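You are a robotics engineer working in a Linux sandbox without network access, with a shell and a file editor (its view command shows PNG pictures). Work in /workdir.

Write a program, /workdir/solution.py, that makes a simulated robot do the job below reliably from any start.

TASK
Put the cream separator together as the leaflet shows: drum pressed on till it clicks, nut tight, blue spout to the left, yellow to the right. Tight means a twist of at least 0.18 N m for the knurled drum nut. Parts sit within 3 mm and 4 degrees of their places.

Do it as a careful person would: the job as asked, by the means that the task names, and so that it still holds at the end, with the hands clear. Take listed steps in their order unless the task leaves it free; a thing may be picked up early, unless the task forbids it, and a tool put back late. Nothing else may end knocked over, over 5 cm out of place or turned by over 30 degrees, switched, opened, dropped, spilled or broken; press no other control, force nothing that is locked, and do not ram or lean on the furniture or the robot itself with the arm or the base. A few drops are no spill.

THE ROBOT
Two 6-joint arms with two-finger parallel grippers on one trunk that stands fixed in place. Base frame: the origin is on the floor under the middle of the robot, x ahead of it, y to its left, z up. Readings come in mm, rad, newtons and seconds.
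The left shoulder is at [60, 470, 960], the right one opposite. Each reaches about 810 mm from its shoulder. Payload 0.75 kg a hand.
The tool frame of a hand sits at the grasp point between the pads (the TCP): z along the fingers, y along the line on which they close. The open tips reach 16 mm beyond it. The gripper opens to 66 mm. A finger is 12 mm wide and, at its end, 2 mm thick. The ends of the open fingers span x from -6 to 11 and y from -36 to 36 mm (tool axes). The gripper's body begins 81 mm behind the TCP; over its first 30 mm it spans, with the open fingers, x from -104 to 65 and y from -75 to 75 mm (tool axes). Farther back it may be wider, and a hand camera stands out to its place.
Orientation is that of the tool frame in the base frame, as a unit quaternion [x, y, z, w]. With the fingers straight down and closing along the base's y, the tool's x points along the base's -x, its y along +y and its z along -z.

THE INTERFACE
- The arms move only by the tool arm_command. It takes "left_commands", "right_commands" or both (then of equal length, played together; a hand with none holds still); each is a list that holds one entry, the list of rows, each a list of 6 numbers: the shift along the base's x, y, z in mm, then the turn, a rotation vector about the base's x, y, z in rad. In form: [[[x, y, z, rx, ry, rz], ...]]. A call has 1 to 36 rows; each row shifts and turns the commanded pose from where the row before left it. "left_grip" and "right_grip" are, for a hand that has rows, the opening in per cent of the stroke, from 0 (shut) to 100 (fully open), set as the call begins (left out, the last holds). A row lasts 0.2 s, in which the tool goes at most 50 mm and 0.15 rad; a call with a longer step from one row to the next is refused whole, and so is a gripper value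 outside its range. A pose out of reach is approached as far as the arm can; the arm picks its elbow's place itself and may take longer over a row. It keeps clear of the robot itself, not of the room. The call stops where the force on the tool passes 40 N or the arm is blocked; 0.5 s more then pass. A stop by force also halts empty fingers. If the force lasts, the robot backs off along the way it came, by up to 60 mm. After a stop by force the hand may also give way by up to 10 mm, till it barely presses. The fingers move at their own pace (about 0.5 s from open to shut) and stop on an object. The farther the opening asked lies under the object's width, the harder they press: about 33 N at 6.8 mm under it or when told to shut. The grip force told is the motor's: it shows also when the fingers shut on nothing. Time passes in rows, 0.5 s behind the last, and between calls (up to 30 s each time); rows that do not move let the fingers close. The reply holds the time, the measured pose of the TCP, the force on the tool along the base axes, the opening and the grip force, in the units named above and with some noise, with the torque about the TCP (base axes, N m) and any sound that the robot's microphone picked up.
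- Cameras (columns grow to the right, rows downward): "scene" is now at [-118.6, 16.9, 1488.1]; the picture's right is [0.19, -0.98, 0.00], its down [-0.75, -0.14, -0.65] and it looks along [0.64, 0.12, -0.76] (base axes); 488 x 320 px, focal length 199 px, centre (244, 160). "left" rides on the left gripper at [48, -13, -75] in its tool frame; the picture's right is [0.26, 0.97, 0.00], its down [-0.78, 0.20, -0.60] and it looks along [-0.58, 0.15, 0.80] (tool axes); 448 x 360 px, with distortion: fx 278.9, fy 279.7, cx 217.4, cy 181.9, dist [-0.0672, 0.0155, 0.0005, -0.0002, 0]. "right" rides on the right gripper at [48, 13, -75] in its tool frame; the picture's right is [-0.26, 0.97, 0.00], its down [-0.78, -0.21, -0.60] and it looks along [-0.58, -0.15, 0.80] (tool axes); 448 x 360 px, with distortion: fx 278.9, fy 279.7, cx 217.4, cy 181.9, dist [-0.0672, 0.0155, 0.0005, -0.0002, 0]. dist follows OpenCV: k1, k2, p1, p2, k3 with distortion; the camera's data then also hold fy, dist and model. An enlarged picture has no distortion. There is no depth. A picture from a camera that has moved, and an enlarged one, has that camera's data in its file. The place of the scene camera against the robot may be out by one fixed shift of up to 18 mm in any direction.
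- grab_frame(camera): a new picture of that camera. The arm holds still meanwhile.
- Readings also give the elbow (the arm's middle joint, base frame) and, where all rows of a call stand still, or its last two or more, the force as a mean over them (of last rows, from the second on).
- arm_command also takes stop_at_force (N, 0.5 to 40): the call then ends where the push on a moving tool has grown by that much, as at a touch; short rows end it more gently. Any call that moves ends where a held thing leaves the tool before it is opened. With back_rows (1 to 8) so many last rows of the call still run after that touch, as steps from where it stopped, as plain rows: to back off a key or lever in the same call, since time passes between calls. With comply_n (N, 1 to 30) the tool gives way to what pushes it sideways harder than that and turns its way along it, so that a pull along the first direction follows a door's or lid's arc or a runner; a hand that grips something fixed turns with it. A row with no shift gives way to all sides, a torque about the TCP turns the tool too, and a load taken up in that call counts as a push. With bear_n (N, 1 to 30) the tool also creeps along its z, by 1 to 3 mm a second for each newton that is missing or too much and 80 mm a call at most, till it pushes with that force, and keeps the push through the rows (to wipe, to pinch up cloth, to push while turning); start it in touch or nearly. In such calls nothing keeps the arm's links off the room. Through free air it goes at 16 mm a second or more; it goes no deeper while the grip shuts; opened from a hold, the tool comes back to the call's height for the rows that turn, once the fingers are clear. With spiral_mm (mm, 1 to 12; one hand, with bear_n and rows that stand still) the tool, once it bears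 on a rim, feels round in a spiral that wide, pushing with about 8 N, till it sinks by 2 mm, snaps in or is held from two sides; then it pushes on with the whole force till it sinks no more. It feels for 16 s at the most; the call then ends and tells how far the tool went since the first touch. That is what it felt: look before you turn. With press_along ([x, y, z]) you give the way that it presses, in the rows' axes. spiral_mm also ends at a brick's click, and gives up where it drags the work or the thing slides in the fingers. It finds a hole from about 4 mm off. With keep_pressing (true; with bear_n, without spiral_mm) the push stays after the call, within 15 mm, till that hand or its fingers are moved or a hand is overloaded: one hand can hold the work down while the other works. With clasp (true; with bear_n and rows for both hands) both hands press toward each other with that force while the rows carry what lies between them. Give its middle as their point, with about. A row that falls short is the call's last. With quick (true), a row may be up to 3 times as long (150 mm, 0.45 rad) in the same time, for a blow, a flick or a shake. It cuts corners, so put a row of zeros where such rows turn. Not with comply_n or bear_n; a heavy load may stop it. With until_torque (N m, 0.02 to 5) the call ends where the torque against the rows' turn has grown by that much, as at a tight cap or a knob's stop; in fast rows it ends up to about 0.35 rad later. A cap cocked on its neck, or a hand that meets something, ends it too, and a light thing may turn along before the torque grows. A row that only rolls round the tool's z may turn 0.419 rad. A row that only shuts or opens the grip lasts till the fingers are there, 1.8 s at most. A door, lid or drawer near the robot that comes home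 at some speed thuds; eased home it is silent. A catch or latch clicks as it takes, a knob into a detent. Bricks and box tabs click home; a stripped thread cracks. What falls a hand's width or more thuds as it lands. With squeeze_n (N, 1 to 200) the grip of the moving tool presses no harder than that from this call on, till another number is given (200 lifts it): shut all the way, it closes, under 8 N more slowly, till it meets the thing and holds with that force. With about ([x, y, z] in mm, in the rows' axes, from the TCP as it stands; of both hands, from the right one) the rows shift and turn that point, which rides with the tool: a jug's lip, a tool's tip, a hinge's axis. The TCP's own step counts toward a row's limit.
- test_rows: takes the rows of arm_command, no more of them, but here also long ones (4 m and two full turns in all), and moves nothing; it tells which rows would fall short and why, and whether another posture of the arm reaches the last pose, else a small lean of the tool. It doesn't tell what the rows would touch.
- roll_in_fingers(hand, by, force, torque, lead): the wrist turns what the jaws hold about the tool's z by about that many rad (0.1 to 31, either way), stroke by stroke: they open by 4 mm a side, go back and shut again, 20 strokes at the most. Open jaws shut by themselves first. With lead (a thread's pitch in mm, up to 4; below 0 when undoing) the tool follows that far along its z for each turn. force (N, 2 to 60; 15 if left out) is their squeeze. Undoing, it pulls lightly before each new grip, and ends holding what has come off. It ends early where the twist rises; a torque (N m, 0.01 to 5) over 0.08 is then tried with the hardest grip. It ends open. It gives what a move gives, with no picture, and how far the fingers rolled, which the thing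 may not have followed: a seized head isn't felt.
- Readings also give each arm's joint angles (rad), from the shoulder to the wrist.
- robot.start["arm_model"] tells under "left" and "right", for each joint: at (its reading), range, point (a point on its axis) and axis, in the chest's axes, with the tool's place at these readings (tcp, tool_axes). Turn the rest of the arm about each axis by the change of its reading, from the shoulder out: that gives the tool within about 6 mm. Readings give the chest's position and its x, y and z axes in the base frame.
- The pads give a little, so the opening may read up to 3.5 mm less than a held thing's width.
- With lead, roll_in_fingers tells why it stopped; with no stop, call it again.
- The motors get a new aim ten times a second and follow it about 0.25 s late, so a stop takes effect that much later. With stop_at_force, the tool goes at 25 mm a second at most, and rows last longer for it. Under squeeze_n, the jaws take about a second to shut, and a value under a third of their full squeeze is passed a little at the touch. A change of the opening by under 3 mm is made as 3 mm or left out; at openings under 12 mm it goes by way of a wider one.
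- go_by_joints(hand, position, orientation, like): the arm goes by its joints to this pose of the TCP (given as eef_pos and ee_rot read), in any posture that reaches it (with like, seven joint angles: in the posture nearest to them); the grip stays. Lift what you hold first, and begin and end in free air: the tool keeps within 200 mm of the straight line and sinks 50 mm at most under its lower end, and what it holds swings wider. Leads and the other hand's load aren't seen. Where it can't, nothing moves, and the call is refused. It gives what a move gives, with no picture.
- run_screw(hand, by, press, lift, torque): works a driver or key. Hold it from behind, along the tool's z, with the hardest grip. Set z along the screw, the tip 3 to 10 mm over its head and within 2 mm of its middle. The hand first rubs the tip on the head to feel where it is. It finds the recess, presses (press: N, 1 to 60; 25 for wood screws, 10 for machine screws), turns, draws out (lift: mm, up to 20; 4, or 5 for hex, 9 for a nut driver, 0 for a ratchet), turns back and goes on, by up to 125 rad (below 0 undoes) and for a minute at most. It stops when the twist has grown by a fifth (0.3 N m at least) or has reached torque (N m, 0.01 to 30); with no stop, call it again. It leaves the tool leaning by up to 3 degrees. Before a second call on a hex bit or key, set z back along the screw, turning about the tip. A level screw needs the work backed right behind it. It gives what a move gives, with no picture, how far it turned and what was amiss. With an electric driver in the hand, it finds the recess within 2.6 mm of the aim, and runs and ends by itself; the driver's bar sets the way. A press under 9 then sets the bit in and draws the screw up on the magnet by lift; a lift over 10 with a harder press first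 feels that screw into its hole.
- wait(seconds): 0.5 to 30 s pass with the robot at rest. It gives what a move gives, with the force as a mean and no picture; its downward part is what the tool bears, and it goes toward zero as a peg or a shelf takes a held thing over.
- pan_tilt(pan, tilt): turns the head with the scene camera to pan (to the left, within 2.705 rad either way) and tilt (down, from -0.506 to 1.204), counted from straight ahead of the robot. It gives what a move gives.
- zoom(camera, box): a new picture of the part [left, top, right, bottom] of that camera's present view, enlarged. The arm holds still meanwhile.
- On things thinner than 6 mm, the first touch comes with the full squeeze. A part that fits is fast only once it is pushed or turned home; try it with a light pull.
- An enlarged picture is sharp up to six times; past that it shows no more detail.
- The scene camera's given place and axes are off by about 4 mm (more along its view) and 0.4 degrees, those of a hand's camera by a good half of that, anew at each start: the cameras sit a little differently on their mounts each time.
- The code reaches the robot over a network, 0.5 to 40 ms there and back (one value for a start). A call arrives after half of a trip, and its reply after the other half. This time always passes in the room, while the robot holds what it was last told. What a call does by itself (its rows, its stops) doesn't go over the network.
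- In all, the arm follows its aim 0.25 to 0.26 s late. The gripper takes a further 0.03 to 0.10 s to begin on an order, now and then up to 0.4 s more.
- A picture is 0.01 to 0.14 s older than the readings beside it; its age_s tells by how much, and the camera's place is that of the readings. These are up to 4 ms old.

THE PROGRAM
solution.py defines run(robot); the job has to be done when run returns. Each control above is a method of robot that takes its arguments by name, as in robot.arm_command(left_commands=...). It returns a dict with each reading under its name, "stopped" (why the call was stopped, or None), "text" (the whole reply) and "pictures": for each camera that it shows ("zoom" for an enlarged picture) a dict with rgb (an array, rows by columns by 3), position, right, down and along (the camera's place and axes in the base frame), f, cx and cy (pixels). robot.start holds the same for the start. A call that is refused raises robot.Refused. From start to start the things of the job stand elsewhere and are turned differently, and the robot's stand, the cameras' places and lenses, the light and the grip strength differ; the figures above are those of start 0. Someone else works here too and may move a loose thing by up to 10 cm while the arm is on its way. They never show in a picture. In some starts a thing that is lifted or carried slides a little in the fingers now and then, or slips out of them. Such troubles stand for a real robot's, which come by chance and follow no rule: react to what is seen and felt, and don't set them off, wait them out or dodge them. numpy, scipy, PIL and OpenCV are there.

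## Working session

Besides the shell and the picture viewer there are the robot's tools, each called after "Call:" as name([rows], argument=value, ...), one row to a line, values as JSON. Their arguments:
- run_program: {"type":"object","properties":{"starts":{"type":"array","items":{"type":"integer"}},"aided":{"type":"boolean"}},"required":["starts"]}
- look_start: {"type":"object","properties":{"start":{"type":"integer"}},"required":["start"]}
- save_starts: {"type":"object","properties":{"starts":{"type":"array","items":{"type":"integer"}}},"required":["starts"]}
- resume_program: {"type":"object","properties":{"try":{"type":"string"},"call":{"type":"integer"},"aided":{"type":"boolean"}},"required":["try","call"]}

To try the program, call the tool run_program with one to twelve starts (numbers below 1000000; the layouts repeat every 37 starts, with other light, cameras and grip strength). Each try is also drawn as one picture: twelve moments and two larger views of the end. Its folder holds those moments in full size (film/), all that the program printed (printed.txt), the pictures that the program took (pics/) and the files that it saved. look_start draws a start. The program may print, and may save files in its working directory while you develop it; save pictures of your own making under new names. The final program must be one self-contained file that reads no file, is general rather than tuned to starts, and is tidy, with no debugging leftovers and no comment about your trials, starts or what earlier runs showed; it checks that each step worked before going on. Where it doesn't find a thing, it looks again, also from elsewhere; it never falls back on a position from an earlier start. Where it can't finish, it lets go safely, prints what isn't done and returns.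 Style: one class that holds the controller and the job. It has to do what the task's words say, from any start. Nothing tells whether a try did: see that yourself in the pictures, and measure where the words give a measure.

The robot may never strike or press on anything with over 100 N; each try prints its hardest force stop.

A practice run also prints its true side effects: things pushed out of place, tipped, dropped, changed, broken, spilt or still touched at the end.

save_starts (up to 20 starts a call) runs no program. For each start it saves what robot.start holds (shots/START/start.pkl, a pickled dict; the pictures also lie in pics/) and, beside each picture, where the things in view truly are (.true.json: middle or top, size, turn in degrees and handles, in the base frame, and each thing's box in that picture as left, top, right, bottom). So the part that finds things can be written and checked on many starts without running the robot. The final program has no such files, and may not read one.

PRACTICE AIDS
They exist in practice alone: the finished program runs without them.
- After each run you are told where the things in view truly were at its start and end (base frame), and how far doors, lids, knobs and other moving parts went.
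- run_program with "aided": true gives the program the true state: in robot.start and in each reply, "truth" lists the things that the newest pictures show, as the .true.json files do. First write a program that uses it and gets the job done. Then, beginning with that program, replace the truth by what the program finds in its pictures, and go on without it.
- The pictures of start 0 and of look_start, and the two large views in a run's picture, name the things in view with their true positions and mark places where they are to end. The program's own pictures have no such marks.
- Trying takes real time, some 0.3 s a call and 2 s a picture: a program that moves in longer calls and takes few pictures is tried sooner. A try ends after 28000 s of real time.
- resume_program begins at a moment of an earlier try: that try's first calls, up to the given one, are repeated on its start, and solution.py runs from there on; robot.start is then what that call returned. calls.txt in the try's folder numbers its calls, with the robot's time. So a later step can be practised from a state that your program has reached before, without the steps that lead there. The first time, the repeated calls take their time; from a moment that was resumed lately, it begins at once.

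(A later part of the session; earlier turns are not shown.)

```bash
cd /workdir; cat src/f_fit.py src/g_find.py src/h_motion.py
```

```text
    # ------------------------------------------------------------ fitting shapes to pictures

    def sensitivity(self, pose_of, keys, state):
        """How a pose shifts and turns in the room with each entry of the state."""
        rates, back = np.zeros((6, len(state))), inv(pose_of(state))
        for key in keys:
            for i in range(self.slot[key].start, self.slot[key].stop):
                change = pose_of(state + 1e-6 * (np.arange(len(state)) == i)) @ back - np.eye(4)
                rates[:, i] = change[(0, 1, 2, 2, 0, 1), (3, 3, 3, 1, 2, 0)] / 1e-6
        return rates

    def views(self, pics, names, state):
        """One record for each body in each picture: its visible outline and what moves it there."""
        def arm(hand):
            return [(hand, kind) for kind in ARM_ERRORS] if hand in SIDE else []

        found, part_rates = [], {}
        for pic in pics:
            camera, obstacles = self.camera(pic, state), self.obstacles(pic, state)
            camera_rates = self.sensitivity(lambda s: self.camera(pic, s), arm(pic.camera) or ["scene"], state)
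            for name, body in ((name, body) for name in names for body in SHAPES[name]):
                pose = self.pose(name, state)
                points, tangents = visible_outline(pic, camera, [body], pose, obstacles)
                if len(points) < 8:
                    continue
                if name not in part_rates:
                    keys = [name] + arm(self.held.get(name)) + ["motor"] * (name in self.seated)
                    part_rates[name] = self.sensitivity(lambda s: self.pose(name, s), keys, state)
                scale = pic.focal[0] / np.median(norm(moved(pose, points) - camera[:3, 3], axis=1))
                found.append(Record(pic=pic, name=name, body=body, points=points, tangents=tangents, scale=scale,
                                    rates=part_rates[name] - camera_rates, quality=0.0))
        return found

    def traced(self, view, state):
        """A view's pixels and normals, and the pixels' rates with the part's shift and turn."""
        pose = self.pose(view.name, state)
        points = moved(pose, view.points)
        pixels, normals, rates = trace(view.pic, self.camera(view.pic, state), points,
                                       view.tangents @ pose[:3, :3].T)
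        return pixels, normals, np.concatenate([rates, np.cross(points[:, None], rates)], -1)

    def search(self, views, state):
        """Samples the state within its uncertainty for the one whose outlines lie best on edges."""
        values, vectors = np.linalg.eigh(self.cov)
        root = vectors * np.sqrt(values.clip(0))
        every, parts = 1 + sum(len(view.points) for view in views) // 300, []
        for view in views:
            pixels, normals, rates = (array[::every] for array in self.traced(view, state))
            parts.append((view.pic, pixels, normals, rates @ (view.rates @ root)))
        across = np.vstack([(normals[..., None] * rates).sum(1) for _, _, normals, rates in parts])
        _, sway, ways = np.linalg.svd(across / np.sqrt(len(across)), full_matrices=False)
        if sway[0] < 1.5:
            return state
        ways, sway = ways[sway > 0.4][:10], sway[sway > 0.4][:10]
        blur = 2 ** int(np.clip(np.log2(sway[0] / 2.5), 1, 3))
        trials = self.random.normal(size=(int(np.clip(300 * np.prod(np.maximum(sway / blur, 1)), 600, 12000)),
                                          len(sway))) * 1.2
        while True:
            trials = trials.astype(np.float32)
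            score = sum(agreement(pic, (rates @ ways.T).astype(np.float32) @ trials.T
                                  + pixels[..., None].astype(np.float32), normals, max(blur, 1.2))
                        for pic, pixels, normals, rates in parts) / len(across) - 0.004 * (trials ** 2).sum(1)
            best = trials[np.argsort(-score)[:25]]
            if blur < 1:
                return state + root @ ways.T @ best[0]
            spread = np.minimum(0.6 * blur / sway, 0.6)
            trials = np.vstack([best] + [best + spread * self.random.normal(size=best.shape) for _ in range(30)])
            blur /= 1.7

    def refine(self, views, state):
        """Pulls the outlines on to the nearest edges; gives the new state and what was learnt."""
        size = len(state)
        for reach in (3.5, 2.5, 2.0):
            rows = []
            for view in views:
                pixels, normals, rates = self.traced(view, state)
                coarse = max(1.0, 0.4 * view.scale)
                gaps, clear = nearest_edges(view.pic, pixels, normals, reach * coarse)
                rows.append((view, (normals[..., None] * rates).sum(1), gaps, clear, coarse))
            start = state
            for _ in range(3):
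                information, pull = np.zeros((size, size)), np.zeros(size)
                for view, rates, gaps, clear, coarse in rows:
                    rest = (gaps - rates @ (view.rates @ (state - start))) / coarse
                    view.quality = np.mean((clear > 0) * np.exp(-rest ** 2))
                    weights = (clear / (1 + (rest / (0.3 * reach)) ** 2) ** 2 * min(1, 30 / len(gaps))
                               / (0.3 ** 2 + (0.2 * view.scale) ** 2))
                    own = rates.T @ (rates * weights[:, None])
                    information += view.rates.T @ own @ view.rates
                    pull += view.rates.T @ (rates.T @ (weights * gaps) + own @ (view.rates @ (start - self.state)))
                state = self.state + np.linalg.solve(np.eye(size) + self.cov @ information, self.cov @ pull)
        return state, information

    def fit(self, pics, names):
        """Updates the belief from the parts that match their pictures; gives all the views."""
        views = self.views(pics, names, self.state)
        if not views:
            return views
        state = self.search(views, self.state)
        if state is not self.state:
            views = self.views(pics, names, state)
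        state, information = self.refine(views, state)
        good = [view for view in views if view.quality > MATCHED]
        if good:
            if len(good) < len(views):
                state, information = self.refine(good, state)
            cov = np.linalg.solve(np.eye(len(state)) + self.cov @ information, self.cov)
            self.state, self.cov = state, (cov + cov.T) / 2
        return views

    # ------------------------------------------------------------ finding things

    def ground(self, points):
        """The height of the board or the table under the points."""
        if "board" not in self.anchor:
            return np.full(points.shape[:-1], TABLE + BOARD_THICKNESS)
        on_board = (abs(points[..., :2] - self.pose("board")[:2, 3]) < BOARD_HALF).all(-1)
        return TABLE + BOARD_THICKNESS * on_board

    def resting(self, name, spot, attitude):
        """The pose of a part with its middle over a spot, lowered on to the ground."""
        pose = frame((*(spot[:2] - moved(attitude, SHAPES[name][0].centre)[:2]), 0)) @ attitude
        points = moved(pose, SPARSE[name])
        return raised(pose, self.ground(spot) - moved(pose, SKINS[name])[:, 2].min()
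                      if np.ptp(self.ground(points)) == 0 else (self.ground(points) - points[:, 2]).max())

    def colour(self, pic, name, state):
        camera = self.camera(pic, state)
        points = moved(self.pose(name, state), SPARSE[name][:600])
        points = points + unit(camera[:3, 3] - points)
        points = points[in_picture(pic, moved(inv(camera), points))]
        points = points[unhidden(points, camera[:3, 3], self.obstacles(pic, state))]
        if len(points) < 5:
            return None
        columns, rows = project(pic, moved(inv(camera), points)).round().astype(int).T
        red, green, blue = np.log(np.median(pic.rgb[rows, columns], 0) + 1.0)
        return np.array([(red + green + blue) / 3, red - blue, green - (red + blue) / 2])

    def colour_match(self, pic, name, state):
        colour, board = (self.colour(pic, key, state) if key in self.anchor else None for key in (name, "board"))
        if colour is None or board is None:
            return 1.0
        return 1 / (1 + norm((colour - board - COLOURS[name]) / (0.8, 0.6, 0.25)) ** 4)

    def unexplained(self, pic):
        """The picture without the edges of the things that are known already."""
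        to_camera, covered = inv(self.camera(pic)), np.zeros(pic.field.shape, np.uint8)
        bodies = [(body, self.pose(name)) for name in self.anchor if name != "board" for body in SHAPES[name]]
        for hand in SIDE:
            bodies += self.arm_bodies(hand)[:2 if hand == pic.camera else None]
        for body, pose in bodies:
            points = moved(to_camera @ pose, body.skin[::len(body.skin) // 1500 + 1])
            points = points[(points[:, 2] > 25) & (abs(points[:, :2]).max(1) < 1.3 * points[:, 2])]
            if len(points):
                cv2.fillConvexPoly(covered, cv2.convexHull(project(pic, points).round().astype(np.int32)), 1)
        field = pic.field * (cv2.dilate(covered, np.ones((5, 5))) == 0)
        return Record(**{**vars(pic), "field": field, "blurred": {}})

    def proposals(self, pic, name, attitudes, low, high):
        """The likeliest resting poses of a part within a rectangle, best first."""
        pic, camera, found = self.unexplained(pic), self.camera(pic), []
        bodies = SHAPES[name][:1] if name.endswith("spout") else SHAPES[name]
        counts = np.ceil((high - low) / 160).astype(int)
        cell = (high - low) / counts
        offsets = np.stack(np.meshgrid(*(np.arange(-c / 2, c / 2, 4) for c in cell), [0]), -1).reshape(-1, 3)
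        for index, attitude in itertools.product(np.ndindex(*counts), attitudes):
            spot = np.r_[low + (np.array(index) + 0.5) * cell, 0]
            pose = frame(spot - moved(attitude, bodies[0].centre)) @ attitude
            pose = raised(pose, self.ground(spot) - moved(pose, SPARSE[name])[:, 2].min())
            points, tangents = visible_outline(pic, camera, bodies, pose, as_obstacles(bodies, pose), 7)
            if len(points) < 8:
                continue
            points = moved(pose, points)
            normals = trace(pic, camera, points, tangents @ pose[:3, :3].T)[1]
            shifts = offsets + np.outer(self.ground(spot + offsets) - self.ground(spot), UP)
            local = (moved(inv(camera), points).astype(np.float32)[:, None]
                     + (shifts @ camera[:3, :3]).astype(np.float32))
            scores = agreement(pic, project(pic, local).transpose(0, 2, 1), normals, 2.5) / (len(points) + 10)
            for _ in range(2):
                best = scores.argmax()
                found.append((scores[best], spot + offsets[best], attitude))
                scores[norm(offsets - offsets[best], axis=1) < 25] = -1
        chosen = []
        for _, spot, attitude in sorted(found, key=lambda entry: -entry[0]):
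            if len(chosen) < 10 and all(norm(spot - other) > 15 or abs(attitude - turned).max() > 0.5
                                        for other, turned in chosen):
                chosen.append((spot, attitude))
        return chosen

    def spout_heading(self, pic, name, pose):
        """The pose of a spout, turned so that its tube lies where the picture shows one."""
        def score(trial):
            points, tangents = visible_outline(pic, camera, SHAPES[name][1:], trial,
                                               as_obstacles(SHAPES[name], trial), 3)
            pixels, normals, _ = trace(pic, camera, moved(trial, points), tangents @ trial[:3, :3].T)
            return agreement(pic, pixels[..., None], normals, 2.5)[0] / (len(points) + 10)

        camera = self.camera(pic)
        return max(pose @ about(2, np.radians(np.arange(0, 360, 3))), key=score)

    def guesses(self, pic, name, spot, attitude):
        """Poses near a proposal with their spreads: lying level, and propped on something."""
        pose = self.resting(name, spot, attitude)
        spin = 0.0 if name in ROUND and abs(attitude[2, 2]) > 0.99 else 0.1
        if name.endswith("spout"):
            pose = self.spout_heading(pic, name, pose)
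        level = raised(pose, self.ground(spot) - moved(pose, SKINS[name])[:, 2].min())
        if abs(attitude[2, 2]) < 0.99 and name != "leaflet":
            return [(pose, (5, 5, 4, 0.15, 0.15, 0.1))]
        found = [(level, (5, 5, 0.3, 0.003, 0.003, spin))]
        if name in COLOURS and "board" in self.anchor and name != "leaflet":
            away = spot[:2] - self.pose("board")[:2, 3]
            beyond = abs(away) - BOARD_HALF
            foot = norm(SKINS[name][moved(attitude, SKINS[name])[:, 2] < 1 + moved(
                attitude, SKINS[name])[:, 2].min(), :2], axis=1).max()
            if -10 < beyond.max() < foot + 10:
                outward = np.r_[np.sign(away) * (beyond == beyond.max()), 0]
                slope = np.arctan(BOARD_THICKNESS / (foot + max(beyond.max(), 0)))
                tipped = frame(turn=slope * np.cross(UP, outward)) @ frame(turn=untwist(pose)[3:])
                found.append((self.resting(name, spot, tipped), (5, 5, 2, 0.08, 0.08, spin)))
        return found

    def find(self, name, pics, attitudes, low, high):
        """Searches a rectangle for a part; the first picture proposes, all of them judge."""
        self.forget(name)
        best, most = None, 0.0
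        for spot, attitude in self.proposals(pics[0], name, attitudes, low, high):
            for pose, spread in self.guesses(pics[0], name, spot, attitude):
                self.assume(name, pose, spread)
                views = self.views(pics, [name], self.state)
                if views:
                    state = self.search(views, self.state)
                    views = self.views(pics, [name], state)
                if views:
                    state, _ = self.refine(views, state)
                    count = sum(len(view.points) for view in views)
                    quality = (sum(view.quality * len(view.points) for view in views) / count
                               * self.colour_match(pics[0], name, state))
                    evidence = (quality - 0.35) * np.sqrt(count)
                    if quality > 0.45 and evidence > max(most, 1.0):
                        best, most = (self.pose(name, state), spread), evidence
                self.forget(name)
        if best:
            self.assume(name, best[0], np.array(best[1]) * 0.6)
            self.fit(pics, [name])
        return most

    # ------------------------------------------------------------ moving

    def command_for(self, hand, q, sense=0.0, push=0.0):
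        """The pose to command so that the soft joints, moving in a sense, rest at q and push down."""
        links = link_frames(q)
        weight, effort = weight_torques(links), joint_torques(links, links[5][:3, 3], -push * UP)
        play = JOINT_PLAY + (0, 0.001 * abs(weight[1]), 0, 0, 0, 0)
        sense = np.clip(sense + effort / 0.1, -1, 1)
        return frame(SHOULDERS[hand]) @ link_frames(q + JOINT_GIVE * (effort - weight) + play * sense)[5]

    def send(self, hand, poses, **options):
        """Plays commanded poses as rows; tells whether they all ran."""
        rows = []
        for pose in poses:
            step = np.r_[(pose - self.aim[hand])[:3, 3], untwist(pose @ inv(self.aim[hand]))[3:]]
            count = int(max(norm(step[:3]) / 48, norm(step[3:]) / 0.145)) + 1
            rows += [(step / count).tolist()] * count
            self.aim[hand] = pose
        for first in range(0, len(rows), 36):
            self.read(self.robot.arm_command(**{hand + "_commands": [rows[first:first + 36]]}, **options))
            if self.now["stopped"] or "out of reach" in self.now["text"]:
                self.aim[hand], self.trim[hand] = self.command_for(hand, self.q[hand]), np.zeros(6)
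                return False
        return True

    def drive(self, hand, path, speed=30.0, push=0.0, learn=True, **options):
        """Follows joint angles from where the arm is, at so many mm a row, easing in and out."""
        fine = [self.q[hand]]
        for q in path:
            fine += list(np.linspace(fine[-1], q, int(abs(q - fine[-1]).max() / 0.05) + 2)[1:])
        tools = [link_frames(q)[5] for q in fine]
        steps = np.array([untwist(inv(a) @ b) for a, b in zip(tools, tools[1:])])
        way = np.r_[0, np.cumsum(np.maximum(norm(steps[:, :3], axis=1) / speed, norm(steps[:, 3:], axis=1) / 0.11))]
        count = int(way[-1]) + (3 if way[-1] > 1.5 else 2)
        pace = np.minimum(np.minimum(np.arange(count), np.arange(count)[::-1]) + 1, 3)
        marks = np.cumsum(pace) / pace.sum() * way[-1]
        poses, last, sense = [], fine[0], np.zeros(6)
        for q in np.stack([np.interp(marks, way, column) for column in np.transpose(fine)], 1):
            sense = np.clip(sense + (q - last) / (0.001, 0.001, 0.002, 0.003, 0.003, 0.004), -1, 1)
            poses.append(self.command_for(hand, q + self.trim[hand], sense, push))
            last = q
        done = self.send(hand, poses, **options)
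        if done and learn:
            self.trim[hand] += 0.3 * np.clip(fine[-1] - self.q[hand], -0.012, 0.012)
        return done

    def grip(self, hand, opening, **options):
        self.opening[hand] = opening
        self.send(hand, [self.aim[hand]] * 3, **{hand + "_grip": min(100 * opening / STROKE, 100)}, **options)
        return self.now[hand + "_gripper_width"]

    def line(self, hand, start, end):
        """Joint angles along a straight move of the tool, or None if it leaves the joints' ranges."""
        step = untwist(inv(start) @ end)
        shares = np.linspace(0, 1, int(norm(step[:3]) / 8 + norm(step[3:]) / 0.1) + 2)[1:]
        path = self.solve(hand, np.array([start @ twist(share * step) for share in shares]))
        return list(path) if within_range(path, 0.08).all() else None

    def slide(self, hand, tool, speed=12.0, **options):
        """Moves the tool straight to a pose."""
        path = self.line(hand, self.tool(hand), tool)
        return path is not None and self.drive(hand, path, speed, **options)

    def settle(self, hand, tool, sideways=0.8, upright=2.0):
        """Corrects until the tool is at a pose, within so many mm; tells whether it got near."""
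        def miss():
            now = self.tool(hand)
            return norm(np.r_[(now - tool)[:3, 3] / (sideways, sideways, upright), untwist(inv(tool) @ now)[3:] / 0.02])

        for tolerance in (1, 1, 1, 1.2, 1.4, 1.7):
            if miss() < tolerance or not self.slide(hand, tool):
                break
        return miss() < 3

    # ------------------------------------------------------------ keeping clear

    def terrain(self, hand=None, without=None, extra=()):
        """Height maps of all that stands in a hand's way, with a narrow and a wide margin."""
        spots = MAP_CORNER + MAP_CELL * (np.indices(MAP_SHAPE).transpose(1, 2, 0) + 0.5)
        heights = np.where(spots[..., 0] < TRUNK_FRONT, TRUNK_TOP, self.ground(spots)).astype(np.float32)
        clouds = [moved(self.pose(name), SKINS[name]) for name in self.anchor
                  if name not in (without, "board") and self.held.get(name, "") != hand]
        if hand:
            clouds += [moved(pose, body.skin) + shift for body, pose in self.arm_bodies(OTHER[hand])
                       for shift in ((8, 8, 8), (8, -8, 8), (-8, 8, 8), (-8, -8, 8))]
        points = np.vstack(clouds + list(extra))
        np.maximum.at(heights, map_cells(points), points[:, 2].astype(np.float32))
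        return Record(narrow=cv2.dilate(heights, np.ones((3, 3))) + 1.0,
                      wide=cv2.dilate(heights, cv2.getStructuringElement(cv2.MORPH_ELLIPSE, (15, 15))) + 12.0)

    def hand_points(self, hand, width):
        """Points on a hand in tool axes, with the part that it holds."""
        finger = FINGER.skin + (0, width / 2, 0)
        palm = [body.skin + 3 * unit(body.skin - body.centre) for body in PALM + [CAMERA_CASE[hand]]]
        return np.vstack([finger, finger * (1, -1, 1)] + palm)

    def clearance(self, hand, q, points, heights):
        """How far the given points of the tool and the forearm stay above a height map."""
        links = self.links(hand, q)
        points = np.vstack([moved(links[5], points), moved(links[2], ARM_LINK.skin)])
        return (points[:, 2] - heights[map_cells(points)]).min()

    def route(self, hand, goal, opening):
        """A clear path to the joint angles: straight, or by way of raised ends."""
        terrain = self.terrain(hand)
        points = np.vstack([self.hand_points(hand, opening)] + [
            moved(inv(self.tool(hand)) @ self.pose(name), SPARSE[name]) for name in self.held
            if self.held[name] == hand])

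        def exits(q):
            tool = self.links(hand, q)[5]
            homeward = unit(np.r_[SHOULDERS[hand][:2] - tool[:2, 3], 0])
            floor = min(0, self.clearance(hand, q, points, terrain.narrow)) - 0.5
            for rise, back in ((0, 0), (25, 0), (50, 0), (50, 40), (90, 0), (90, 50), (90, 110), (140, 0),
                               (140, 70), (140, 150), (200, 0), (200, 100), (200, 200), (270, 120), (30, 100)):
                path = self.line(hand, tool, frame(rise * UP + back * homeward) @ tool)
                if (path is not None and self.clearance(hand, path[-1], points, terrain.wide) > 0
                        and all(self.clearance(hand, p, points, terrain.narrow) > floor for p in path)):
                    yield rise + back, path

        def free(a, b):
            return all(self.clearance(hand, q, points, terrain.wide) > 0
                       for q in np.linspace(a, b, int((abs(b - a) @ (60, 50, 35, 20, 20, 12))) + 2))

        pairs = sorted(itertools.product(exits(self.q[hand]), exits(goal)), key=lambda pair: pair[0][0] + pair[1][0])
        for detour in ([], [PARKED[hand] * (0, 1, 1, 1, 1, 1) + (goal[0], 0, 0, 0, 0, 0)], [PARKED[hand]]):
            for (_, out), (_, back) in pairs:
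                stops = [out[-1], *detour, back[-1]]
                if all(free(a, b) for a, b in zip(stops, stops[1:])):
                    return out + detour + back[::-1] + [goal]
        return None

    def travel(self, hand, goal, opening=None):
        """Takes a hand to the joint angles through free air; an empty one changes its opening there."""
        width = self.now[hand + "_gripper_width"]
        path = self.route(hand, goal, width if opening is None else opening)
        if path is None:
            return False
        if opening is not None and abs(opening - width) > 2:
            self.grip(hand, opening)
        return self.drive(hand, path)

    def park(self, hand):
        return abs(self.q[hand] - PARKED[hand]).max() < 0.1 or self.travel(hand, PARKED[hand])
```

```bash
cd /workdir; cat src/i_plan.py src/j_look.py src/k_job.py
```

```text
    # ------------------------------------------------------------ planning

    def seat(self, name):
        return raised(self.pose("motor"), SEATS[name]) @ about(2, HEADINGS.get(name, 0.0))

    def goals(self, name):
        """The poses in which a part may be set on the separator, with what speaks against each."""
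        seat = raised(self.seat(name), THREAD if name == "nut" else DROPS.get(name, 0))
        if name == "stopper":
            return [(seat @ turn, 0 if i % 18 == 0 else 12) for i, turn in enumerate(TURNS)]
        return [(seat, 0)]

    def stages(self, name, terrain):
        """Poses on free parts of the board where a part can be put down to be taken anew."""
        attitudes = TURNS[:1] if name in ROUND else TURNS[::3]
        if name == "stopper":
            attitudes = [*TURNS[:18:2], *(attitudes @ LYING[0])]
        board, found = self.pose("board")[:3, 3], []
        for x, y in itertools.product(np.arange(-140, 70, 25), np.arange(-330, 331, 30)):
            for attitude in attitudes:
                shift = board + (x, y, -moved(attitude, DENSE[name])[:, 2].min())
                points = moved(attitude, SPARSE[name][:400]) + shift
                foot = points[points[:, 2] < board[2] + 3]
                if ((abs(foot - board)[:, :2] < BOARD_HALF + (15 if name in WIDE else -8)).all()
                        and terrain.wide[map_cells(points)].max() < board[2] + 13):
                    found.append(frame(shift) @ attitude)
        found.sort(key=lambda pose: pose[0, 3] + 0.4 * abs(pose[1, 3]))
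        return [(found[i], 4.0) for i in self.random.permutation(min(len(found), 800))[:150]]

    @staticmethod
    def hover_height(name, pose, terrain):
        """How far a part has to rise from a pose to be free of what is under it."""
        points = moved(pose, SPARSE[name])
        return max(terrain.narrow[map_cells(points)].max() - points[:, 2].min(), 5) + 9

    def way_in(self, hand, tool, kind, terrain, part):
        """The pose from which the open hand can come straight to a grip on a part's points, if there is one."""
        points = self.hand_points(hand, kind.opening)
        there = moved(tool, points)
        if (there[:, 2] < terrain.narrow[map_cells(there)]).any() or touches(hand, tool, kind.opening, part):
            return None
        for upward in (0, 0.6, 3):
            away = unit(upward * UP - tool[:3, 2])
            path = self.line(hand, tool, frame(45 * away) @ tool)
            if (path is not None and within_range(path[-1])
                    and all(self.clearance(hand, q, points, terrain.narrow) > 0 for q in path)
                    and not any(touches(hand, frame(way * away) @ tool, kind.opening, part) for way in range(9, 46, 9))):
                return frame(45 * away) @ tool
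        return None

    def terminal(self, name, pose, cost, terrain, slewing=False):
        """A pose of a part at one end of a move, with what speaks against each hand, kind of grip and turn there."""
        kinds = grips_of(name)
        tools = pose @ np.array([kind.tools for kind in kinds])
        if slewing:
            tools = pose @ about(2, np.array([[kind.slew] for kind in kinds])) @ inv(pose) @ tools
        rises = (0, self.hover_height(name, pose, terrain))
        costs = np.array([sum(strain(self.solve(hand, raised(tools, rise))) for rise in rises) for hand in SIDE])
        costs += np.array([[np.inf if kind.slew and pose[2, 2] < 0.9 else kind.cost] for kind in kinds])
        return Record(pose=pose, tools=tools, terrain=terrain, tried=set(),
                      costs=np.where(tools[..., 2, 2] > -0.05, np.inf, costs / 2 + cost))

    def plan(self, name, limit, before=(), after=()):
        """A part's next move: straight to the separator if that costs under a limit, else the cheapest way.

        Points that are to be kept clear of may be given for the time before it is taken, and after.
        """
        def pooled(ends):
            costs = np.min([end.costs for end in ends], 0)
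            return costs.min(-1, keepdims=True) if name in ROUND else costs

        def leg(origin, ends):
            """The cheapest way from one end to any of some others: at both, the end and (hand, kind, turn)."""
            total = pooled([origin]) + pooled(ends)
            hand, kind, turn = np.unravel_index(total.argmin(), total.shape)
            turns = slice(None) if name in ROUND else turn
            return [(end, (hand, kind, end.costs[hand, kind].argmin() if name in ROUND else turn))
                    for end in (origin, min(ends, key=lambda end: end.costs[hand, kind, turns].min()))]

        def clear(end, grip):
            if grip not in end.tried:
                end.tried.add(grip)
                if self.way_in(hands[grip[0]], end.tools[grip[1:]], kinds[grip[1]], end.terrain,
                               moved(end.pose, DENSE[name])) is None:
                    end.costs[grip] = np.inf
            return end.costs[grip] < np.inf

        hands, kinds, later = list(SIDE), grips_of(name), self.terrain(without=name, extra=after)
        start = self.terminal(name, self.pose(name), 0, self.terrain(without=name, extra=before), True)
        goals, stages = [self.terminal(name, *goal, later) for goal in self.goals(name)], None
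        for _ in range(4000):
            here, onward = pooled([start]), pooled(goals)
            cost, via = (here + onward).min() if limit else np.inf, None
            if cost > limit and stages is None:
                stages = [self.terminal(name, *stage, later) for stage in self.stages(name, later)]
            for stage in stages or []:
                there = pooled([stage])
                total = (here + there).min() + (there + onward).min()
                if total < cost:
                    cost, via = total, stage
            if cost == np.inf:
                return None
            steps = leg(start, goals) if via is None else leg(start, [via]) + leg(via, goals)
            if all(clear(*step) for step in steps):
                (_, (hand, kind, turn)), (end, (_, _, end_turn)) = steps[:2]
                hold = kinds[kind].tools[turn]
                return Record(name=name, hand=hands[hand], kind=kinds[kind], start=start.pose, hold=hold,
                              tool=inv(start.pose) @ start.tools[kind, turn], final=via is None, cost=cost,
                              goal=end.tools[kind, end_turn] @ inv(hold))
        return None

    # ------------------------------------------------------------ looking

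    def snap(self, camera, box=None):
        if box is None:
            return self.robot.grab_frame(camera=camera)["pictures"][camera]
        return self.robot.zoom(camera=camera, box=[int(edge) for edge in box])["pictures"]["zoom"]

    def lens(self, camera):
        """A camera's plain picture from before, moved to where the camera is now."""
        pic, mount = self.plain[camera]
        return Record(**{**vars(pic), "given": self.reading.get(camera, np.eye(4)) @ mount})

    def focus(self, camera, points):
        """A picture that is enlarged as far as the given points allow."""
        lens = self.lens(camera)
        pixels = project(lens, moved(inv(self.camera(lens)), points))
        low, high = pixels.min(0), pixels.max(0)
        share = max(((high - low + 24) / lens.size).max(), 1 / 6 if camera == "scene" else 1 / 3)
        if share > 0.8:
            return picture(camera, self.snap(camera))
        half = np.round(lens.size * share / 2)
        middle = np.clip(np.round((low + high) / 2), half, lens.size - half)
        return picture(camera, self.snap(camera, [*(middle - half), *(middle + half)]))

    def overview(self):
        """The whole work place from the head, put together from six enlarged pictures."""
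        width, height = self.lens("scene").size // 4
        tiles = [[self.snap("scene", (left, top, left + width, top + height))
                  for left in width // 2 + width * np.arange(3)] for top in (height - 10, 2 * height - 10)]
        return picture("scene", {**tiles[0][0], "rgb": np.vstack([np.hstack([tile["rgb"] for tile in row])
                                                                  for row in tiles])})

    def loosen(self, key, spread):
        self.cov[self.slot[key], self.slot[key]] += np.diag(np.square(spread))

    def loosen_turn(self, name, point, spread):
        """Allows for a part having turned about the upright through one of its points."""
        pose = twist(self.error(name)) @ self.anchor[name][1]
        way = spread * np.r_[np.cross(moved(pose, point), pose[:3, 2]), pose[:3, 2]]
        self.cov[self.slot[name], self.slot[name]] += np.outer(way, way)

    def age(self):
        """Lets go of what was known about an arm's error in a posture that it has left."""
        for hand in SIDE:
            change, slot = norm(self.q[hand] - self.looked_from[hand]), self.slot[hand, "slack"]
            kept = np.exp(-change / 0.4)
            self.state[slot] *= kept
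            self.cov[slot] *= kept
            self.cov[:, slot] *= kept
            self.loosen((hand, "slack"), np.array(ARM_ERRORS["slack"]) * np.sqrt(1.02 - kept ** 2))
            self.loosen((hand, "joints"), np.full(6, 0.001 * np.sqrt(change)))
            self.looked_from[hand] = self.q[hand]

    def match(self, pics, name):
        """Fits all known things to the pictures; gives how well each body of one of them matches, if in view."""
        self.age()
        views, qualities = self.fit(pics, [key for key in self.anchor if key != "leaflet"]), []
        for body in SHAPES[name]:
            shares = [view.quality for view in views if view.body is body for _ in view.points]
            if len(shares) > 15:
                qualities.append(np.mean(shares))
        return qualities or [0.0]

    def look(self, name, cameras, spread, wider=None, around=None):
        """Measures a part that may have shifted by a spread, or at worst by a wider one."""
        points = moved(self.pose(name), SPARSE[name])
        points = points if around is None else np.vstack([points, around])
        pics = [self.focus(camera, points) for camera in cameras]
        self.loosen(name, spread)
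        before = self.state, self.cov.copy()
        qualities = self.match(pics, name)
        if min(qualities) < WELL_MATCHED and wider is not None:
            first, (self.state, self.cov) = (self.state, self.cov), before
            self.loosen(name, wider)
            self.loosen_turn(name, np.zeros(3), 0.0 if name in ROUND else 0.1)
            second = self.match(pics, name)
            if np.mean(second) > max(np.mean(qualities) + 0.05, MATCHED):
                return True
            self.state, self.cov = first
        return qualities[0] > MATCHED

    def viewpoints(self, hand, target, distances, elevations):
        """Clear postures in which a hand's camera looks at a point, with their bearings and elevations."""
        heading = np.arctan2(*(target[:2] - SHOULDERS[hand][:2])[::-1])
        place, axis = map(np.array, CAMERA_MOUNT[hand])
        terrain, points, found = self.terrain(hand), self.hand_points(hand, STROKE)[::5], []
        for swing, elevation, distance in itertools.product(np.radians(np.arange(-60, 61, 15)), elevations, distances):
            tool = tool_pointing(heading + swing, PI / 2 - elevation - np.arctan2(-axis[0], axis[2]))
            tool[:3, 3] = target - moved(tool, place + distance * unit(axis))
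            q = self.solve(hand, tool)
            if strain(q) < 3 and self.clearance(hand, q, points, terrain.wide) > 15:
                found.append(Record(q=q, eye=moved(tool, place), distance=distance, swing=swing, elevation=elevation))
        return found

    def watch(self, hand, name):
        """Brings a hand to where its camera sees a part from the side, across the head's view."""
        points = moved(self.pose(name), SPARSE[name][:150])
        target, head = points.mean(0), self.camera(self.lens("scene"))[:3, 3]
        obstacles = [entry for entry in self.obstacles(self.lens(hand)) if entry[0] is not FINGER]
        foot = points[points[:, 2] < points[:, 2].min() + 20]

        def merit(view):
            seen = unhidden(foot + 3 * unit(view.eye - foot), view.eye, obstacles).mean()
            across = norm(np.cross(unit(view.eye - target), unit(head - target)))
            return 4 * min(seen, 0.4) + 2 * across - view.distance / 300 - 0.3 * strain(view.q)

        views = self.viewpoints(hand, target, (260, 320, 400), np.radians((15, 25, 35, 45)))
        return any(self.travel(hand, view.q, STROKE) for view in sorted(views, key=merit, reverse=True)[:3])

    # ------------------------------------------------------------ taking stock

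    def find_motor(self, pic):
        """Finds the motor, by which all other places are then reckoned."""
        prior = self.state.copy(), self.cov.copy()
        if not self.find("motor", [pic], TURNS[:1], np.array([380.0, -300]), np.array([720.0, 300])):
            return False
        motor, (self.state, self.cov) = frame((*self.pose("motor")[:2, 3], TABLE + BOARD_THICKNESS)), prior
        self.assume("motor", motor, np.zeros(6))
        self.assume("board", motor @ frame((-50, 0, 0)), (2, 2, 0, 0, 0, 0))
        self.assume("holder", motor @ frame((40, 145, 0)), (2, 2, 0, 0, 0, 0))
        self.match([pic], "motor")
        return True

    def find_loose(self, name, pics):
        """Searches the whole work place for a part in the ways that it can stand or lie."""
        middle = self.pose("board")[:2, 3]
        if name == "leaflet":
            return self.find(name, pics, about(2, np.radians(np.arange(-24, 25, 3))) @ about(1, 0.53),
                             middle + (220, -500), middle + (440, 200))
        ways = [TURNS[:1]]
        if name == "stopper":
            ways = [TURNS[:18:2], [turn @ lying for turn in TURNS[::2] for lying in LYING]]
        return any(self.find(name, pics, attitudes, middle - (215, 530), middle + (310, 530)) for attitudes in ways)

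    def calibrate(self, hand):
        """Learns an arm's errors from pictures of the things taken in different postures."""
        views = self.viewpoints(hand, self.pose("motor")[:3, 3] + 80 * UP, (340, 400), np.radians((30, 40, 50)))
        for swing, elevation in ((0, 0.87), (0.6, 0.52), (-0.6, 0.52)):
            view = min(views, key=lambda view: norm((view.swing - swing, view.elevation - elevation)) + view.distance / 1e3)
            if self.travel(hand, view.q + (0, 0, 0, 0, 0, 0.7 * swing), STROKE):
                self.match([picture(hand, self.snap(hand))], "motor")
        self.park(hand)

    def survey(self):
        for hand in SIDE:
            self.drive(hand, [PARKED[hand]])
        self.read(self.robot.pan_tilt(pan=0.0, tilt=0.87))
        pic = picture("scene", self.snap("scene"))
        self.plain["scene"] = pic, pic.given
        pic = self.overview()
        self.find_motor(pic)
        for name in ("leaflet", "bowl", "yellow spout", "blue spout", "chamber", "drum", "cover", "cone", "float",
                     "nut", "stopper"):
            self.find_loose(name, [pic])
        for hand in SIDE:
            self.calibrate(hand)

    # ------------------------------------------------------------ handling parts

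    def tool_for(self, name, pose):
        """The tool pose that brings a held part to a pose."""
        return pose @ inv(self.pose(name)) @ self.tool(self.held[name])

    def misfit(self, name, pose):
        """How far a part is from a pose: sideways and upward in mm, leaning and turned in degrees."""
        between = inv(pose) @ self.pose(name)
        turn = abs(np.arctan2(between[1, 0], between[0, 0])) if name.endswith("spout") else 0
        return np.array([norm(between[:2, 3]), abs(between[2, 3]), np.degrees(lean(between)), np.degrees(turn)])

    def way_out(self, move, tool):
        return self.way_in(move.hand, tool, move.kind, self.terrain(without=move.name),
                           moved(self.pose(move.name), DENSE[move.name]))

    def pick(self, move):
        """Takes a part as planned and lifts it clear; tells whether the hand holds it."""
        name, hand, kind = move.name, move.hand, move.kind
        self.park(OTHER[hand])
        outside = self.way_out(move, self.pose(name) @ move.tool)
        if outside is None or not self.travel(hand, self.solve(hand, outside), kind.opening):
            return False
        outside = inv(self.pose(name)) @ outside
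        for share in (0.65, 1.0):
            if not self.look(name, [hand], RESTING):
                return False
            self.slide(hand, self.pose(name) @ outside @ twist(share * untwist(inv(outside) @ move.tool)))
        self.look(name, [hand], RESTING)
        self.settle(hand, self.pose(name) @ move.tool)
        move.width = self.grip(hand, 0, squeeze_n=SQUEEZES.get(name, 200))
        if not kind.width - 4.5 < move.width < kind.width + 3:
            return False
        self.assume(name, self.tool(hand) @ inv(move.hold), GRIPPED, hand)
        if kind.wall:
            self.loosen_turn(name, move.hold[:3, 3], 0.04)
        rise = self.hover_height(name, self.pose(name), self.terrain(without=name))
        self.slide(hand, raised(self.tool(hand), rise))
        return self.look(name, [hand], HELD, SLIPPED)

    def check(self, move):
        """Measures a held part against its goal; tells whether the hand still has it."""
        self.loosen("motor", CREPT)
        cameras = ["scene", *SIDE] if move.final else ["scene", move.hand]
        return self.look(move.name, cameras, HELD, SLIPPED, moved(move.goal, SPARSE[move.name]))

    def align(self, move, height, near):
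        """Brings the held part over its goal, by sight; tells whether it is still in the hand."""
        name, hand, over = move.name, move.hand, raised(move.goal, height)
        for _ in range(3):
            self.settle(hand, self.tool_for(name, over), near, 2.5)
            if not self.check(move):
                return False
            if (self.misfit(name, over) < (near + 0.3, 4, 1.8, 1.5)).all():
                break
        return True

    def bring(self, move):
        name, hand = move.name, move.hand
        rise = self.hover_height(name, move.goal, self.terrain(without=name))
        if not self.travel(hand, self.solve(hand, self.tool_for(name, raised(move.goal, rise)))):
            return False
        if not move.final:
            return self.align(move, rise, 4.0)
        self.watch(OTHER[hand], name)
        gate = GATES[name] + 5
        return (rise < gate + 8 or self.align(move, rise, 2.0)) and self.align(move, gate, 0.8)

    def lower(self, move, push=5):
        name, hand = move.name, move.hand
        self.slide(hand, self.tool_for(name, move.goal), 5.0, push=push, learn=False)
        return self.check(move)

    def press(self, move):
        """Pushes the held part down, harder and harder, until it clicks."""
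        for push in range(12, 60, 6):
            self.slide(move.hand, self.tool_for(move.name, move.goal), push=push, learn=False)
            if self.now.get("heard"):
                return True
            if self.now["stopped"] or self.now[move.hand + "_contact_force"][2] > 33:
                break
        return False

    def release(self, move):
        """Lets go of a part and draws the hand back."""
        name, hand = move.name, move.hand
        self.slide(hand, self.tool(hand), learn=False)
        pose = self.pose(name)
        self.grip(hand, move.kind.opening)
        self.assume(name, raised(pose, -DROPS.get(name, 0) * move.final), RELEASED)
        self.loosen_turn(name, np.zeros(3), 0.0 if name in ROUND else 0.02)
        outside = self.way_out(move, self.tool(hand))
        self.slide(hand, raised(self.tool(hand), 35) if outside is None else outside)

    # ------------------------------------------------------------ the nut

    def widest_stroke(self):
        """The hand, the grip and the headings, clockwise, that turn the nut farthest in one go."""
        terrain, seat, found = self.terrain(without="nut"), self.seat("nut"), []
        for hand, kind in itertools.product(SIDE, grips_of("nut")[4:10]):
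            points = self.hand_points(hand, kind.opening)[::3]
            headings = np.arctan2(*(seat[:2, 3] - SHOULDERS[hand][:2])[::-1]) + np.radians(np.arange(90, -91, -5))
            low, high = (self.solve(hand, raised(seat, rise) @ about(2, headings) @ kind.tools[0]) for rise in (0, 12))
            good = [max(strain(a), strain(b)) < 4.5 and self.clearance(hand, a, points, terrain.narrow) > 0
                    for a, b in zip(low, high)]
            runs = [[i for i, _ in run] for fine, run in itertools.groupby(enumerate(good), lambda e: e[1]) if fine]
            if runs:
                found.append((hand, kind, headings[max(runs, key=len)]))
        return max(found, key=lambda entry: len(entry[2]) - entry[1].cost, default=None)

    def arc(self, hand, kind, headings):
        """Joint angles that take a hand round the nut."""
        place = frame((*self.pose("motor")[:2, 3], self.pose("nut")[2, 3] + 1))
        return list(self.solve(hand, place @ about(2, headings) @ kind.tools[0]))


def run(robot):
    Assembler(robot).run()
```

```bash
cd /workdir; cat dev.py; cat solution.py; cat t6b.py; cat t8.py; cat t4.py; cat lg.sh
```

```text
"""dev wrapper: logging, overlays, checkpoints"""
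import sys,os,time,pickle,traceback; sys.path.insert(0,'/workdir')
import numpy as np,cv2
from PIL import Image
import sep
from sep import *
np.set_printoptions(precision=2,suppress=True,linewidth=220)
NAMES={'separator motor':'motor','separator drum':'drum','dividing cone':'cone','drum cover':'cover','knurled drum nut':'nut','skim milk spout':'blue spout','cream spout':'yellow spout','float chamber':'chamber','milk float':'float','separator bowl':'bowl','milk stopper':'stopper','dairy board':'board'}
LOG=open('log.txt','w') if os.path.basename(os.getcwd())!='workdir' else sys.stdout
def log(*a): print(*a,file=LOG,flush=True)
class Spy:
    def __init__(s,robot,n=0): s.r=robot; s.n=n; s.start=robot.start; s.Refused=robot.Refused; s.truth={}; s.rec=[]; s.note(robot.start)
    def note(s,r):
        for t in r.get('truth') or []:
            if t['name'] in NAMES: s.truth[NAMES[t['name']]]=t
    def __getattr__(s,k):
        f=getattr(s.r,k)
        def g(**kw):
            s.n+=1; t=time.time(); r=f(**kw); s.note(r); r['real']=time.time()-t
            s.rec.append((s.n,k,kw,{a:b for a,b in r.items() if a not in('pictures','truth','arm_model')}))
            extra=[l for l in r['text'].split('\n') if not l.startswith(('t:','left_','right_','chest','head')) and 'joints allow' not in l] if k not in('zoom','grab_frame') else []
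            if r.get('stopped') or extra: log(f'   !{s.n} {k}',r.get('stopped'),' | '.join(extra)[:300])
            return r
        return g
def ov(a,pic,views):
    im=pic.rgb.copy(); sc=1 if im.shape[1]>600 else 2
    im=cv2.resize(im,None,fx=sc,fy=sc,interpolation=cv2.INTER_CUBIC)
    for v in views:
        if v.pic is pic:
            for p in (a.traced(v,a.state)[0]+.5)*sc-.5: cv2.circle(im,tuple(np.round(p*16).astype(int)),14,(0,255,0) if v.quality>MATCHED else (255,0,0),-1,cv2.LINE_AA,4)
    return im
def fmt(u): return '[%.1f %.1f %.1f|%.1f %.1f %.1f]'%(*u[:3],*np.degrees(u[3:]))
class Dev(Assembler):
    quiet=0; shots=0
    def rel(s,n):
        P=s.pose(n); M=s.pose('motor'); a=P[:3,2]
        return '(%.1f %.1f %.1f tilt %.1f %.1f%s)'%(*(P-M)[:3,3],np.degrees(np.arcsin(a[0])),np.degrees(np.arcsin(a[1])),'' if n in ROUND else ' yaw %.1f'%np.degrees(np.arctan2(P[1,0],P[0,0])))
    def err(s,n):
        T=s.robot.truth
        if n not in T or 'motor' not in T: return ''
        L=SKINS[n]; c=moved(s.pose(n),(L.max(0)+L.min(0))/2); o=np.array([*T['motor']['centre'][:2],758])-s.pose('motor')[:3,3]
        return 'err%s tt%s'%((c+o-T[n]['centre']).round(1),T[n]['tilt'])
    def match(s,pics,name):
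        pre=pickle.dumps(s.pack()); s._v=[]; q=super().match(pics,name); n=s.robot.n; tag=f'{n:04d}'
        while os.path.exists(f'ov/{tag}.pkl'): tag+='b'
        os.makedirs('ov',exist_ok=True); pickle.dump((pre,[{**{k:getattr(p,k) for k in('camera','given','rgb','bend','focal','centre')}} for p in pics],name),open(f'ov/{tag}.pkl','wb'))
        for p in pics: Image.fromarray(ov(s,p,s._v)).save(f'ov/{tag}_{p.camera}.jpg',quality=88)
        log(f' {tag} match {name} q'+'/'.join('%.2f'%x for x in q),' '.join(p.camera[0].upper()+':'+','.join(f'{v.name[:3]}{v.quality*100:.0f}'+(f'/{len(v.points)}' if v.name==name else '') for v in s._v if v.pic is p and (v.name==name or v.quality<.5)) for p in pics),s.rel(name) if name in s.anchor else '',s.err(name) if name in s.anchor else '')
        return q
    def fit(s,pics,names):
        s._v=super().fit(pics,names); return s._v
    def find(s,name,*a,**k):
        t=time.time(); e=super().find(name,*a,**k); log(f' {s.robot.n} find {name} {e:.1f} {time.time()-t:.0f}s',s.rel(name) if e and 'motor' in s.anchor else '',s.err(name) if e and 'motor' in s.anchor else ''); return e
    def drive(s,hand,path,*a,**k):
        r=super().drive(hand,path,*a,**k); want=s.links(hand,path[-1])[5]; T=s.tool(hand)
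        log(f'  {s.robot.n} drive {hand[0]} {len(path)}{"" if r else " FAILED"} miss',fmt(np.r_[(T-want)[:3,3],untwist(T@inv(want))[3:]]),'F',np.round(s.now[hand+'_contact_force']).astype(int),'w%.1f'%s.now[hand+'_gripper_width'],k or ''); return r
    def grip(s,hand,opening,**k):
        w=super().grip(hand,opening,**k); log(f'  {s.robot.n} grip {hand[0]} {opening:.0f} -> {w} f{s.now[hand+"_grasp_force"]}'); return w
    def route(s,*a,**k):
        t=time.time(); r=super().route(*a,**k)
        if r is None or time.time()-t>2: log('  route',a[0],r is not None,'%.1fs'%(time.time()-t))
        return r
    def plan(s,name,*a,**k):
        t=time.time(); m=super().plan(name,*a,**k)
        if m is None: log('PLAN',name,None)
        else:
            T=s.pose(name)@m.tool if name in s.anchor else m.tool; G=m.goal@m.hold; f=lambda T:np.degrees(np.arccos(-T[2,2]))
            log(f'PLAN {name} {m.hand} w{m.kind.width:.0f} tilt {f(T):.0f}->{f(G):.0f} final {m.final} cost {m.cost:.1f} {time.time()-t:.1f}s')
        return m
    def pack(s): return {k:v for k,v in vars(s).items() if k not in('robot','_v','plain')}
    def checkpoint(s,tag):
        s.read(s.robot.wait(seconds=0.5)); log(f'CHECKPOINT {tag} call {s.robot.n}')
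        pickle.dump((s.pack(),s.plain,s.robot.n,s.robot.truth),open(f'ck_{tag}.pkl','wb'))
def start(robot,cls=Dev,resume=None):
    if resume is None: return cls(Spy(robot))
    d,plain,n,truth=pickle.load(open(resume,'rb')); a=cls.__new__(cls); vars(a).update(d); a.plain=plain; a.robot=Spy(robot,n); a.robot.truth={**truth,**a.robot.truth}; a.read(robot.start); return a
def guarded(a,f):
    t=time.time()
    try: f(a)
    except Exception: log(traceback.format_exc()); print('CRASH',traceback.format_exc()[-400:])
    pickle.dump(a.robot.rec,open('rec.pkl','wb')); R=a.robot.rec; T=[e[3]['t'] for e in R if 't' in e[3]] or [0]; log('END calls',a.robot.n,'real %.0fs sim %.0fs cpu %.0fs'%(time.time()-t,T[-1]-T[0],time.process_time()),{k:(sum(e[1]==k for e in R),round(sum(e[3]['real'] for e in R if e[1]==k))) for k in {e[1] for e in R}})
def tr(a,n):
    T=a.robot.truth; M=np.array([*T['motor']['centre'][:2],758]); t=T[n]; L=SKINS[n]
    P=frame(t['centre'],(0,0,np.radians(t['yaw'])))@frame(-(L.max(0)+L.min(0))/2)
    log('TRUE',n,(P[:3,3]-M).round(1),'yaw',t['yaw'],'tilt',t['tilt'],'foot',np.array(t['foot_top_z'])-758,'motor',T['motor']['centre'],T['motor']['yaw'])
import sys; sys.path.insert(0,'/workdir')
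from dev import *
def job(a):
    a.seated.remove('blue spout'); a.assume('blue spout',a.pose('motor')@frame((-164,-148,0),(0,0,PI)),(1,1,.2,.003,.003,.02))
    for n in ('blue spout','yellow spout','chamber'):
        m=a.move=a.plan(n,11)
        if not m.final: return
        ok=a.pick(m); log('pick',ok); tr(a,n)
        if not ok: return
        log('bring',a.bring(m)); tr(a,n); a.checkpoint(n[:3]+'_over')
        log('lower',a.lower(m,2),a.misfit(n,m.goal)); tr(a,n); log('lower',a.lower(m,6),a.misfit(n,m.goal)); tr(a,n)
        a.release(m); a.look(n,['scene',*SIDE],RESTING,NUDGED); tr(a,n); a.count_as_seated(n); a.checkpoint(n[:3])
def run(robot): guarded(start(robot,resume='/workdir/runs/024_start0/ck_blu.pkl'),job)
from t6 import *
for s in map(int,sys.argv[1:]):
    a=setup(s); t0=time.time(); out=f'{s}: '
    for n in SEATS:
        if n in('blue spout',):
            c=[moved(a.seat(k),SKINS[k]) for k in list(SEATS)[4:9]]; m=a.plan('stopper',11,c,c); out+=' ['+('NONE' if m is None else desc(a,m)+('' if m.final else '>'))
            if m is None or not m.final:
                m=a.plan('stopper',0,(),c); out+=' | '+('NONE' if m is None else desc(a,m)+str((m.goal-a.pose('motor'))[:2,3].round()))
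                if m: a.assume('stopper',m.goal,[0]*6)
            out+=']'
        out+=' '+n[:3]+':'
        for k in range(3):
            m=a.plan(n,11 if k==0 else 99)
            if m is None: out+='NONE'; break
            out+=desc(a,m)+('' if m.final else '>')
            if m.final: break
            a.assume(n,m.goal,[0]*6)
        a.assume(n,a.seat(n),[0]*6)
    print(out,'%.0fs'%(time.time()-t0),flush=True)
from t6 import *
n='stopper'
for s in map(int,sys.argv[1:]):
    a=setup(s)
    for k in list(SEATS)[:4]: a.assume(k,a.seat(k),[0]*6)
    kinds=grips_of(n); tools=np.array([k.tools for k in kinds]); P=a.pose(n); c=moved(P,np.array([0,0,52.]))
    print(s,'at',c.round(),'rel',(c-a.pose('motor')[:3,3]).round()[:2],'axis',P[:3,2].round(1),'d',[int(norm(c[:2]-SHOULDERS[h][:2])) for h in SIDE],'bowl',(a.pose('bowl')[:2,3]-c[:2]).round())
    T=a.terrain(without=n)
    for h in SIDE:
        o=[]; fin=0
        for sl in ((0,20,-20,40,-40) if P[2,2]>.9 else (0,)):
            Q=P@about(2,np.radians(sl)); c=a.end_costs(h,n,Q,tools,T); fin+=np.isfinite(c).sum()
            for i,j in zip(*np.nonzero(np.isfinite(c))):
                if a.way_in(h,Q@tools[i,j],kinds[i],T,moved(Q,DENSE[n])) is not None: o.append((c[i,j],f"{sl}:{kinds[i].width}@{kinds[i].contact[2]}/{np.degrees(np.arccos(-tools[i,j][2,2])):.0f}c{c[i,j]:.1f}"))
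        if fin: print('   ',h,fin,len(o),[x[1] for x in sorted(o)[:7]])
from off import *
ims=[]
for s in map(int,sys.argv[1:]):
    a=fake(s); pic=picture('scene',mosaic(f'013_start{s}')); th=things(s); t0=time.time(); I=[np.eye(4)]
    e=a.find('motor',[pic],I,np.array([380,-300.]),np.array([720,300.])); m=a.pose('motor')[:2,3]
    a.cov[:]=fake(s).cov; a.state[:6]=0; M=frame((*m,758)); a.assume('motor',M,[0]*6); a.assume('board',M@frame((-50,0,0)),[2,2,0,0,0,0]); a.assume('holder',M@frame((40,145,0)),[2,2,0,0,0,0])
    v=a.fit([pic],['motor','board','holder']); b=a.pose('board')[:2,3]; off=true_pose('motor',th['motor'])[:3,3]-a.pose('motor')[:3,3]
    out=f'{s} mot{e:.1f} {[round(float(x.quality),2) for x in v]} {(a.pose("holder")-M)[:2,3]}'
    for n in ('leaflet','bowl','yellow spout','blue spout','chamber','drum','cover','cone','float','nut','stopper'):
        lo,hi=b-(215,530),b+(310,530); att=I
        if n=='leaflet': att=about(2,np.radians(np.arange(-24,25,3)))@about(1,.53); lo,hi=b+(220,-500),b+(440,200)
        if n=='stopper': att=about(2,np.radians(np.arange(0,180,20)))
        t=time.time(); e=a.find(n,[pic],att,lo,hi)
        if n=='stopper' and e<2:
            e=a.find(n,[pic],[about(2,y)@about(0,1.62)@about(2,r) for y in np.radians(np.arange(0,360,15)) for r in (0,1.05,2.1)],lo,hi)
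        out+=f' {n[:3]}{e:.1f}'
        if e and n in th:
            X=moved(a.pose(n),SKINS[n]); L=SKINS[n]; c=moved(a.pose(n),(L.max(0)+L.min(0))/2); err=norm(c+off-th[n]['centre']); dt=np.degrees(lean(a.pose(n)))-th[n]['tilt']
            dy=(np.degrees(untwist(a.pose(n))[5])-th[n]['yaw']+90)%180-90 if n not in ROUND else 0
            if err>2 or abs(dt)>2 or abs(dy)>2: out+=f'(!{err:.1f},{dt:.0f},{dy:.0f})'
    print(out,'%.0fs %.0fs'%(time.time()-t0,time.time()-t)); ims.append(cv2.resize(overlay(a,pic),None,fx=.5,fy=.5,interpolation=cv2.INTER_AREA))
sheet(ims,cols=2)
#!/bin/bash
# condensed log: lg.sh RUN [extra grep -v]
f=$(ls -d /workdir/runs/$1* | head -1)/log.txt
grep -v -E "^  [0-9]+ drive . [0-9]+ miss.*[0-9] $" $f | cut -c1-${2:-200}
```

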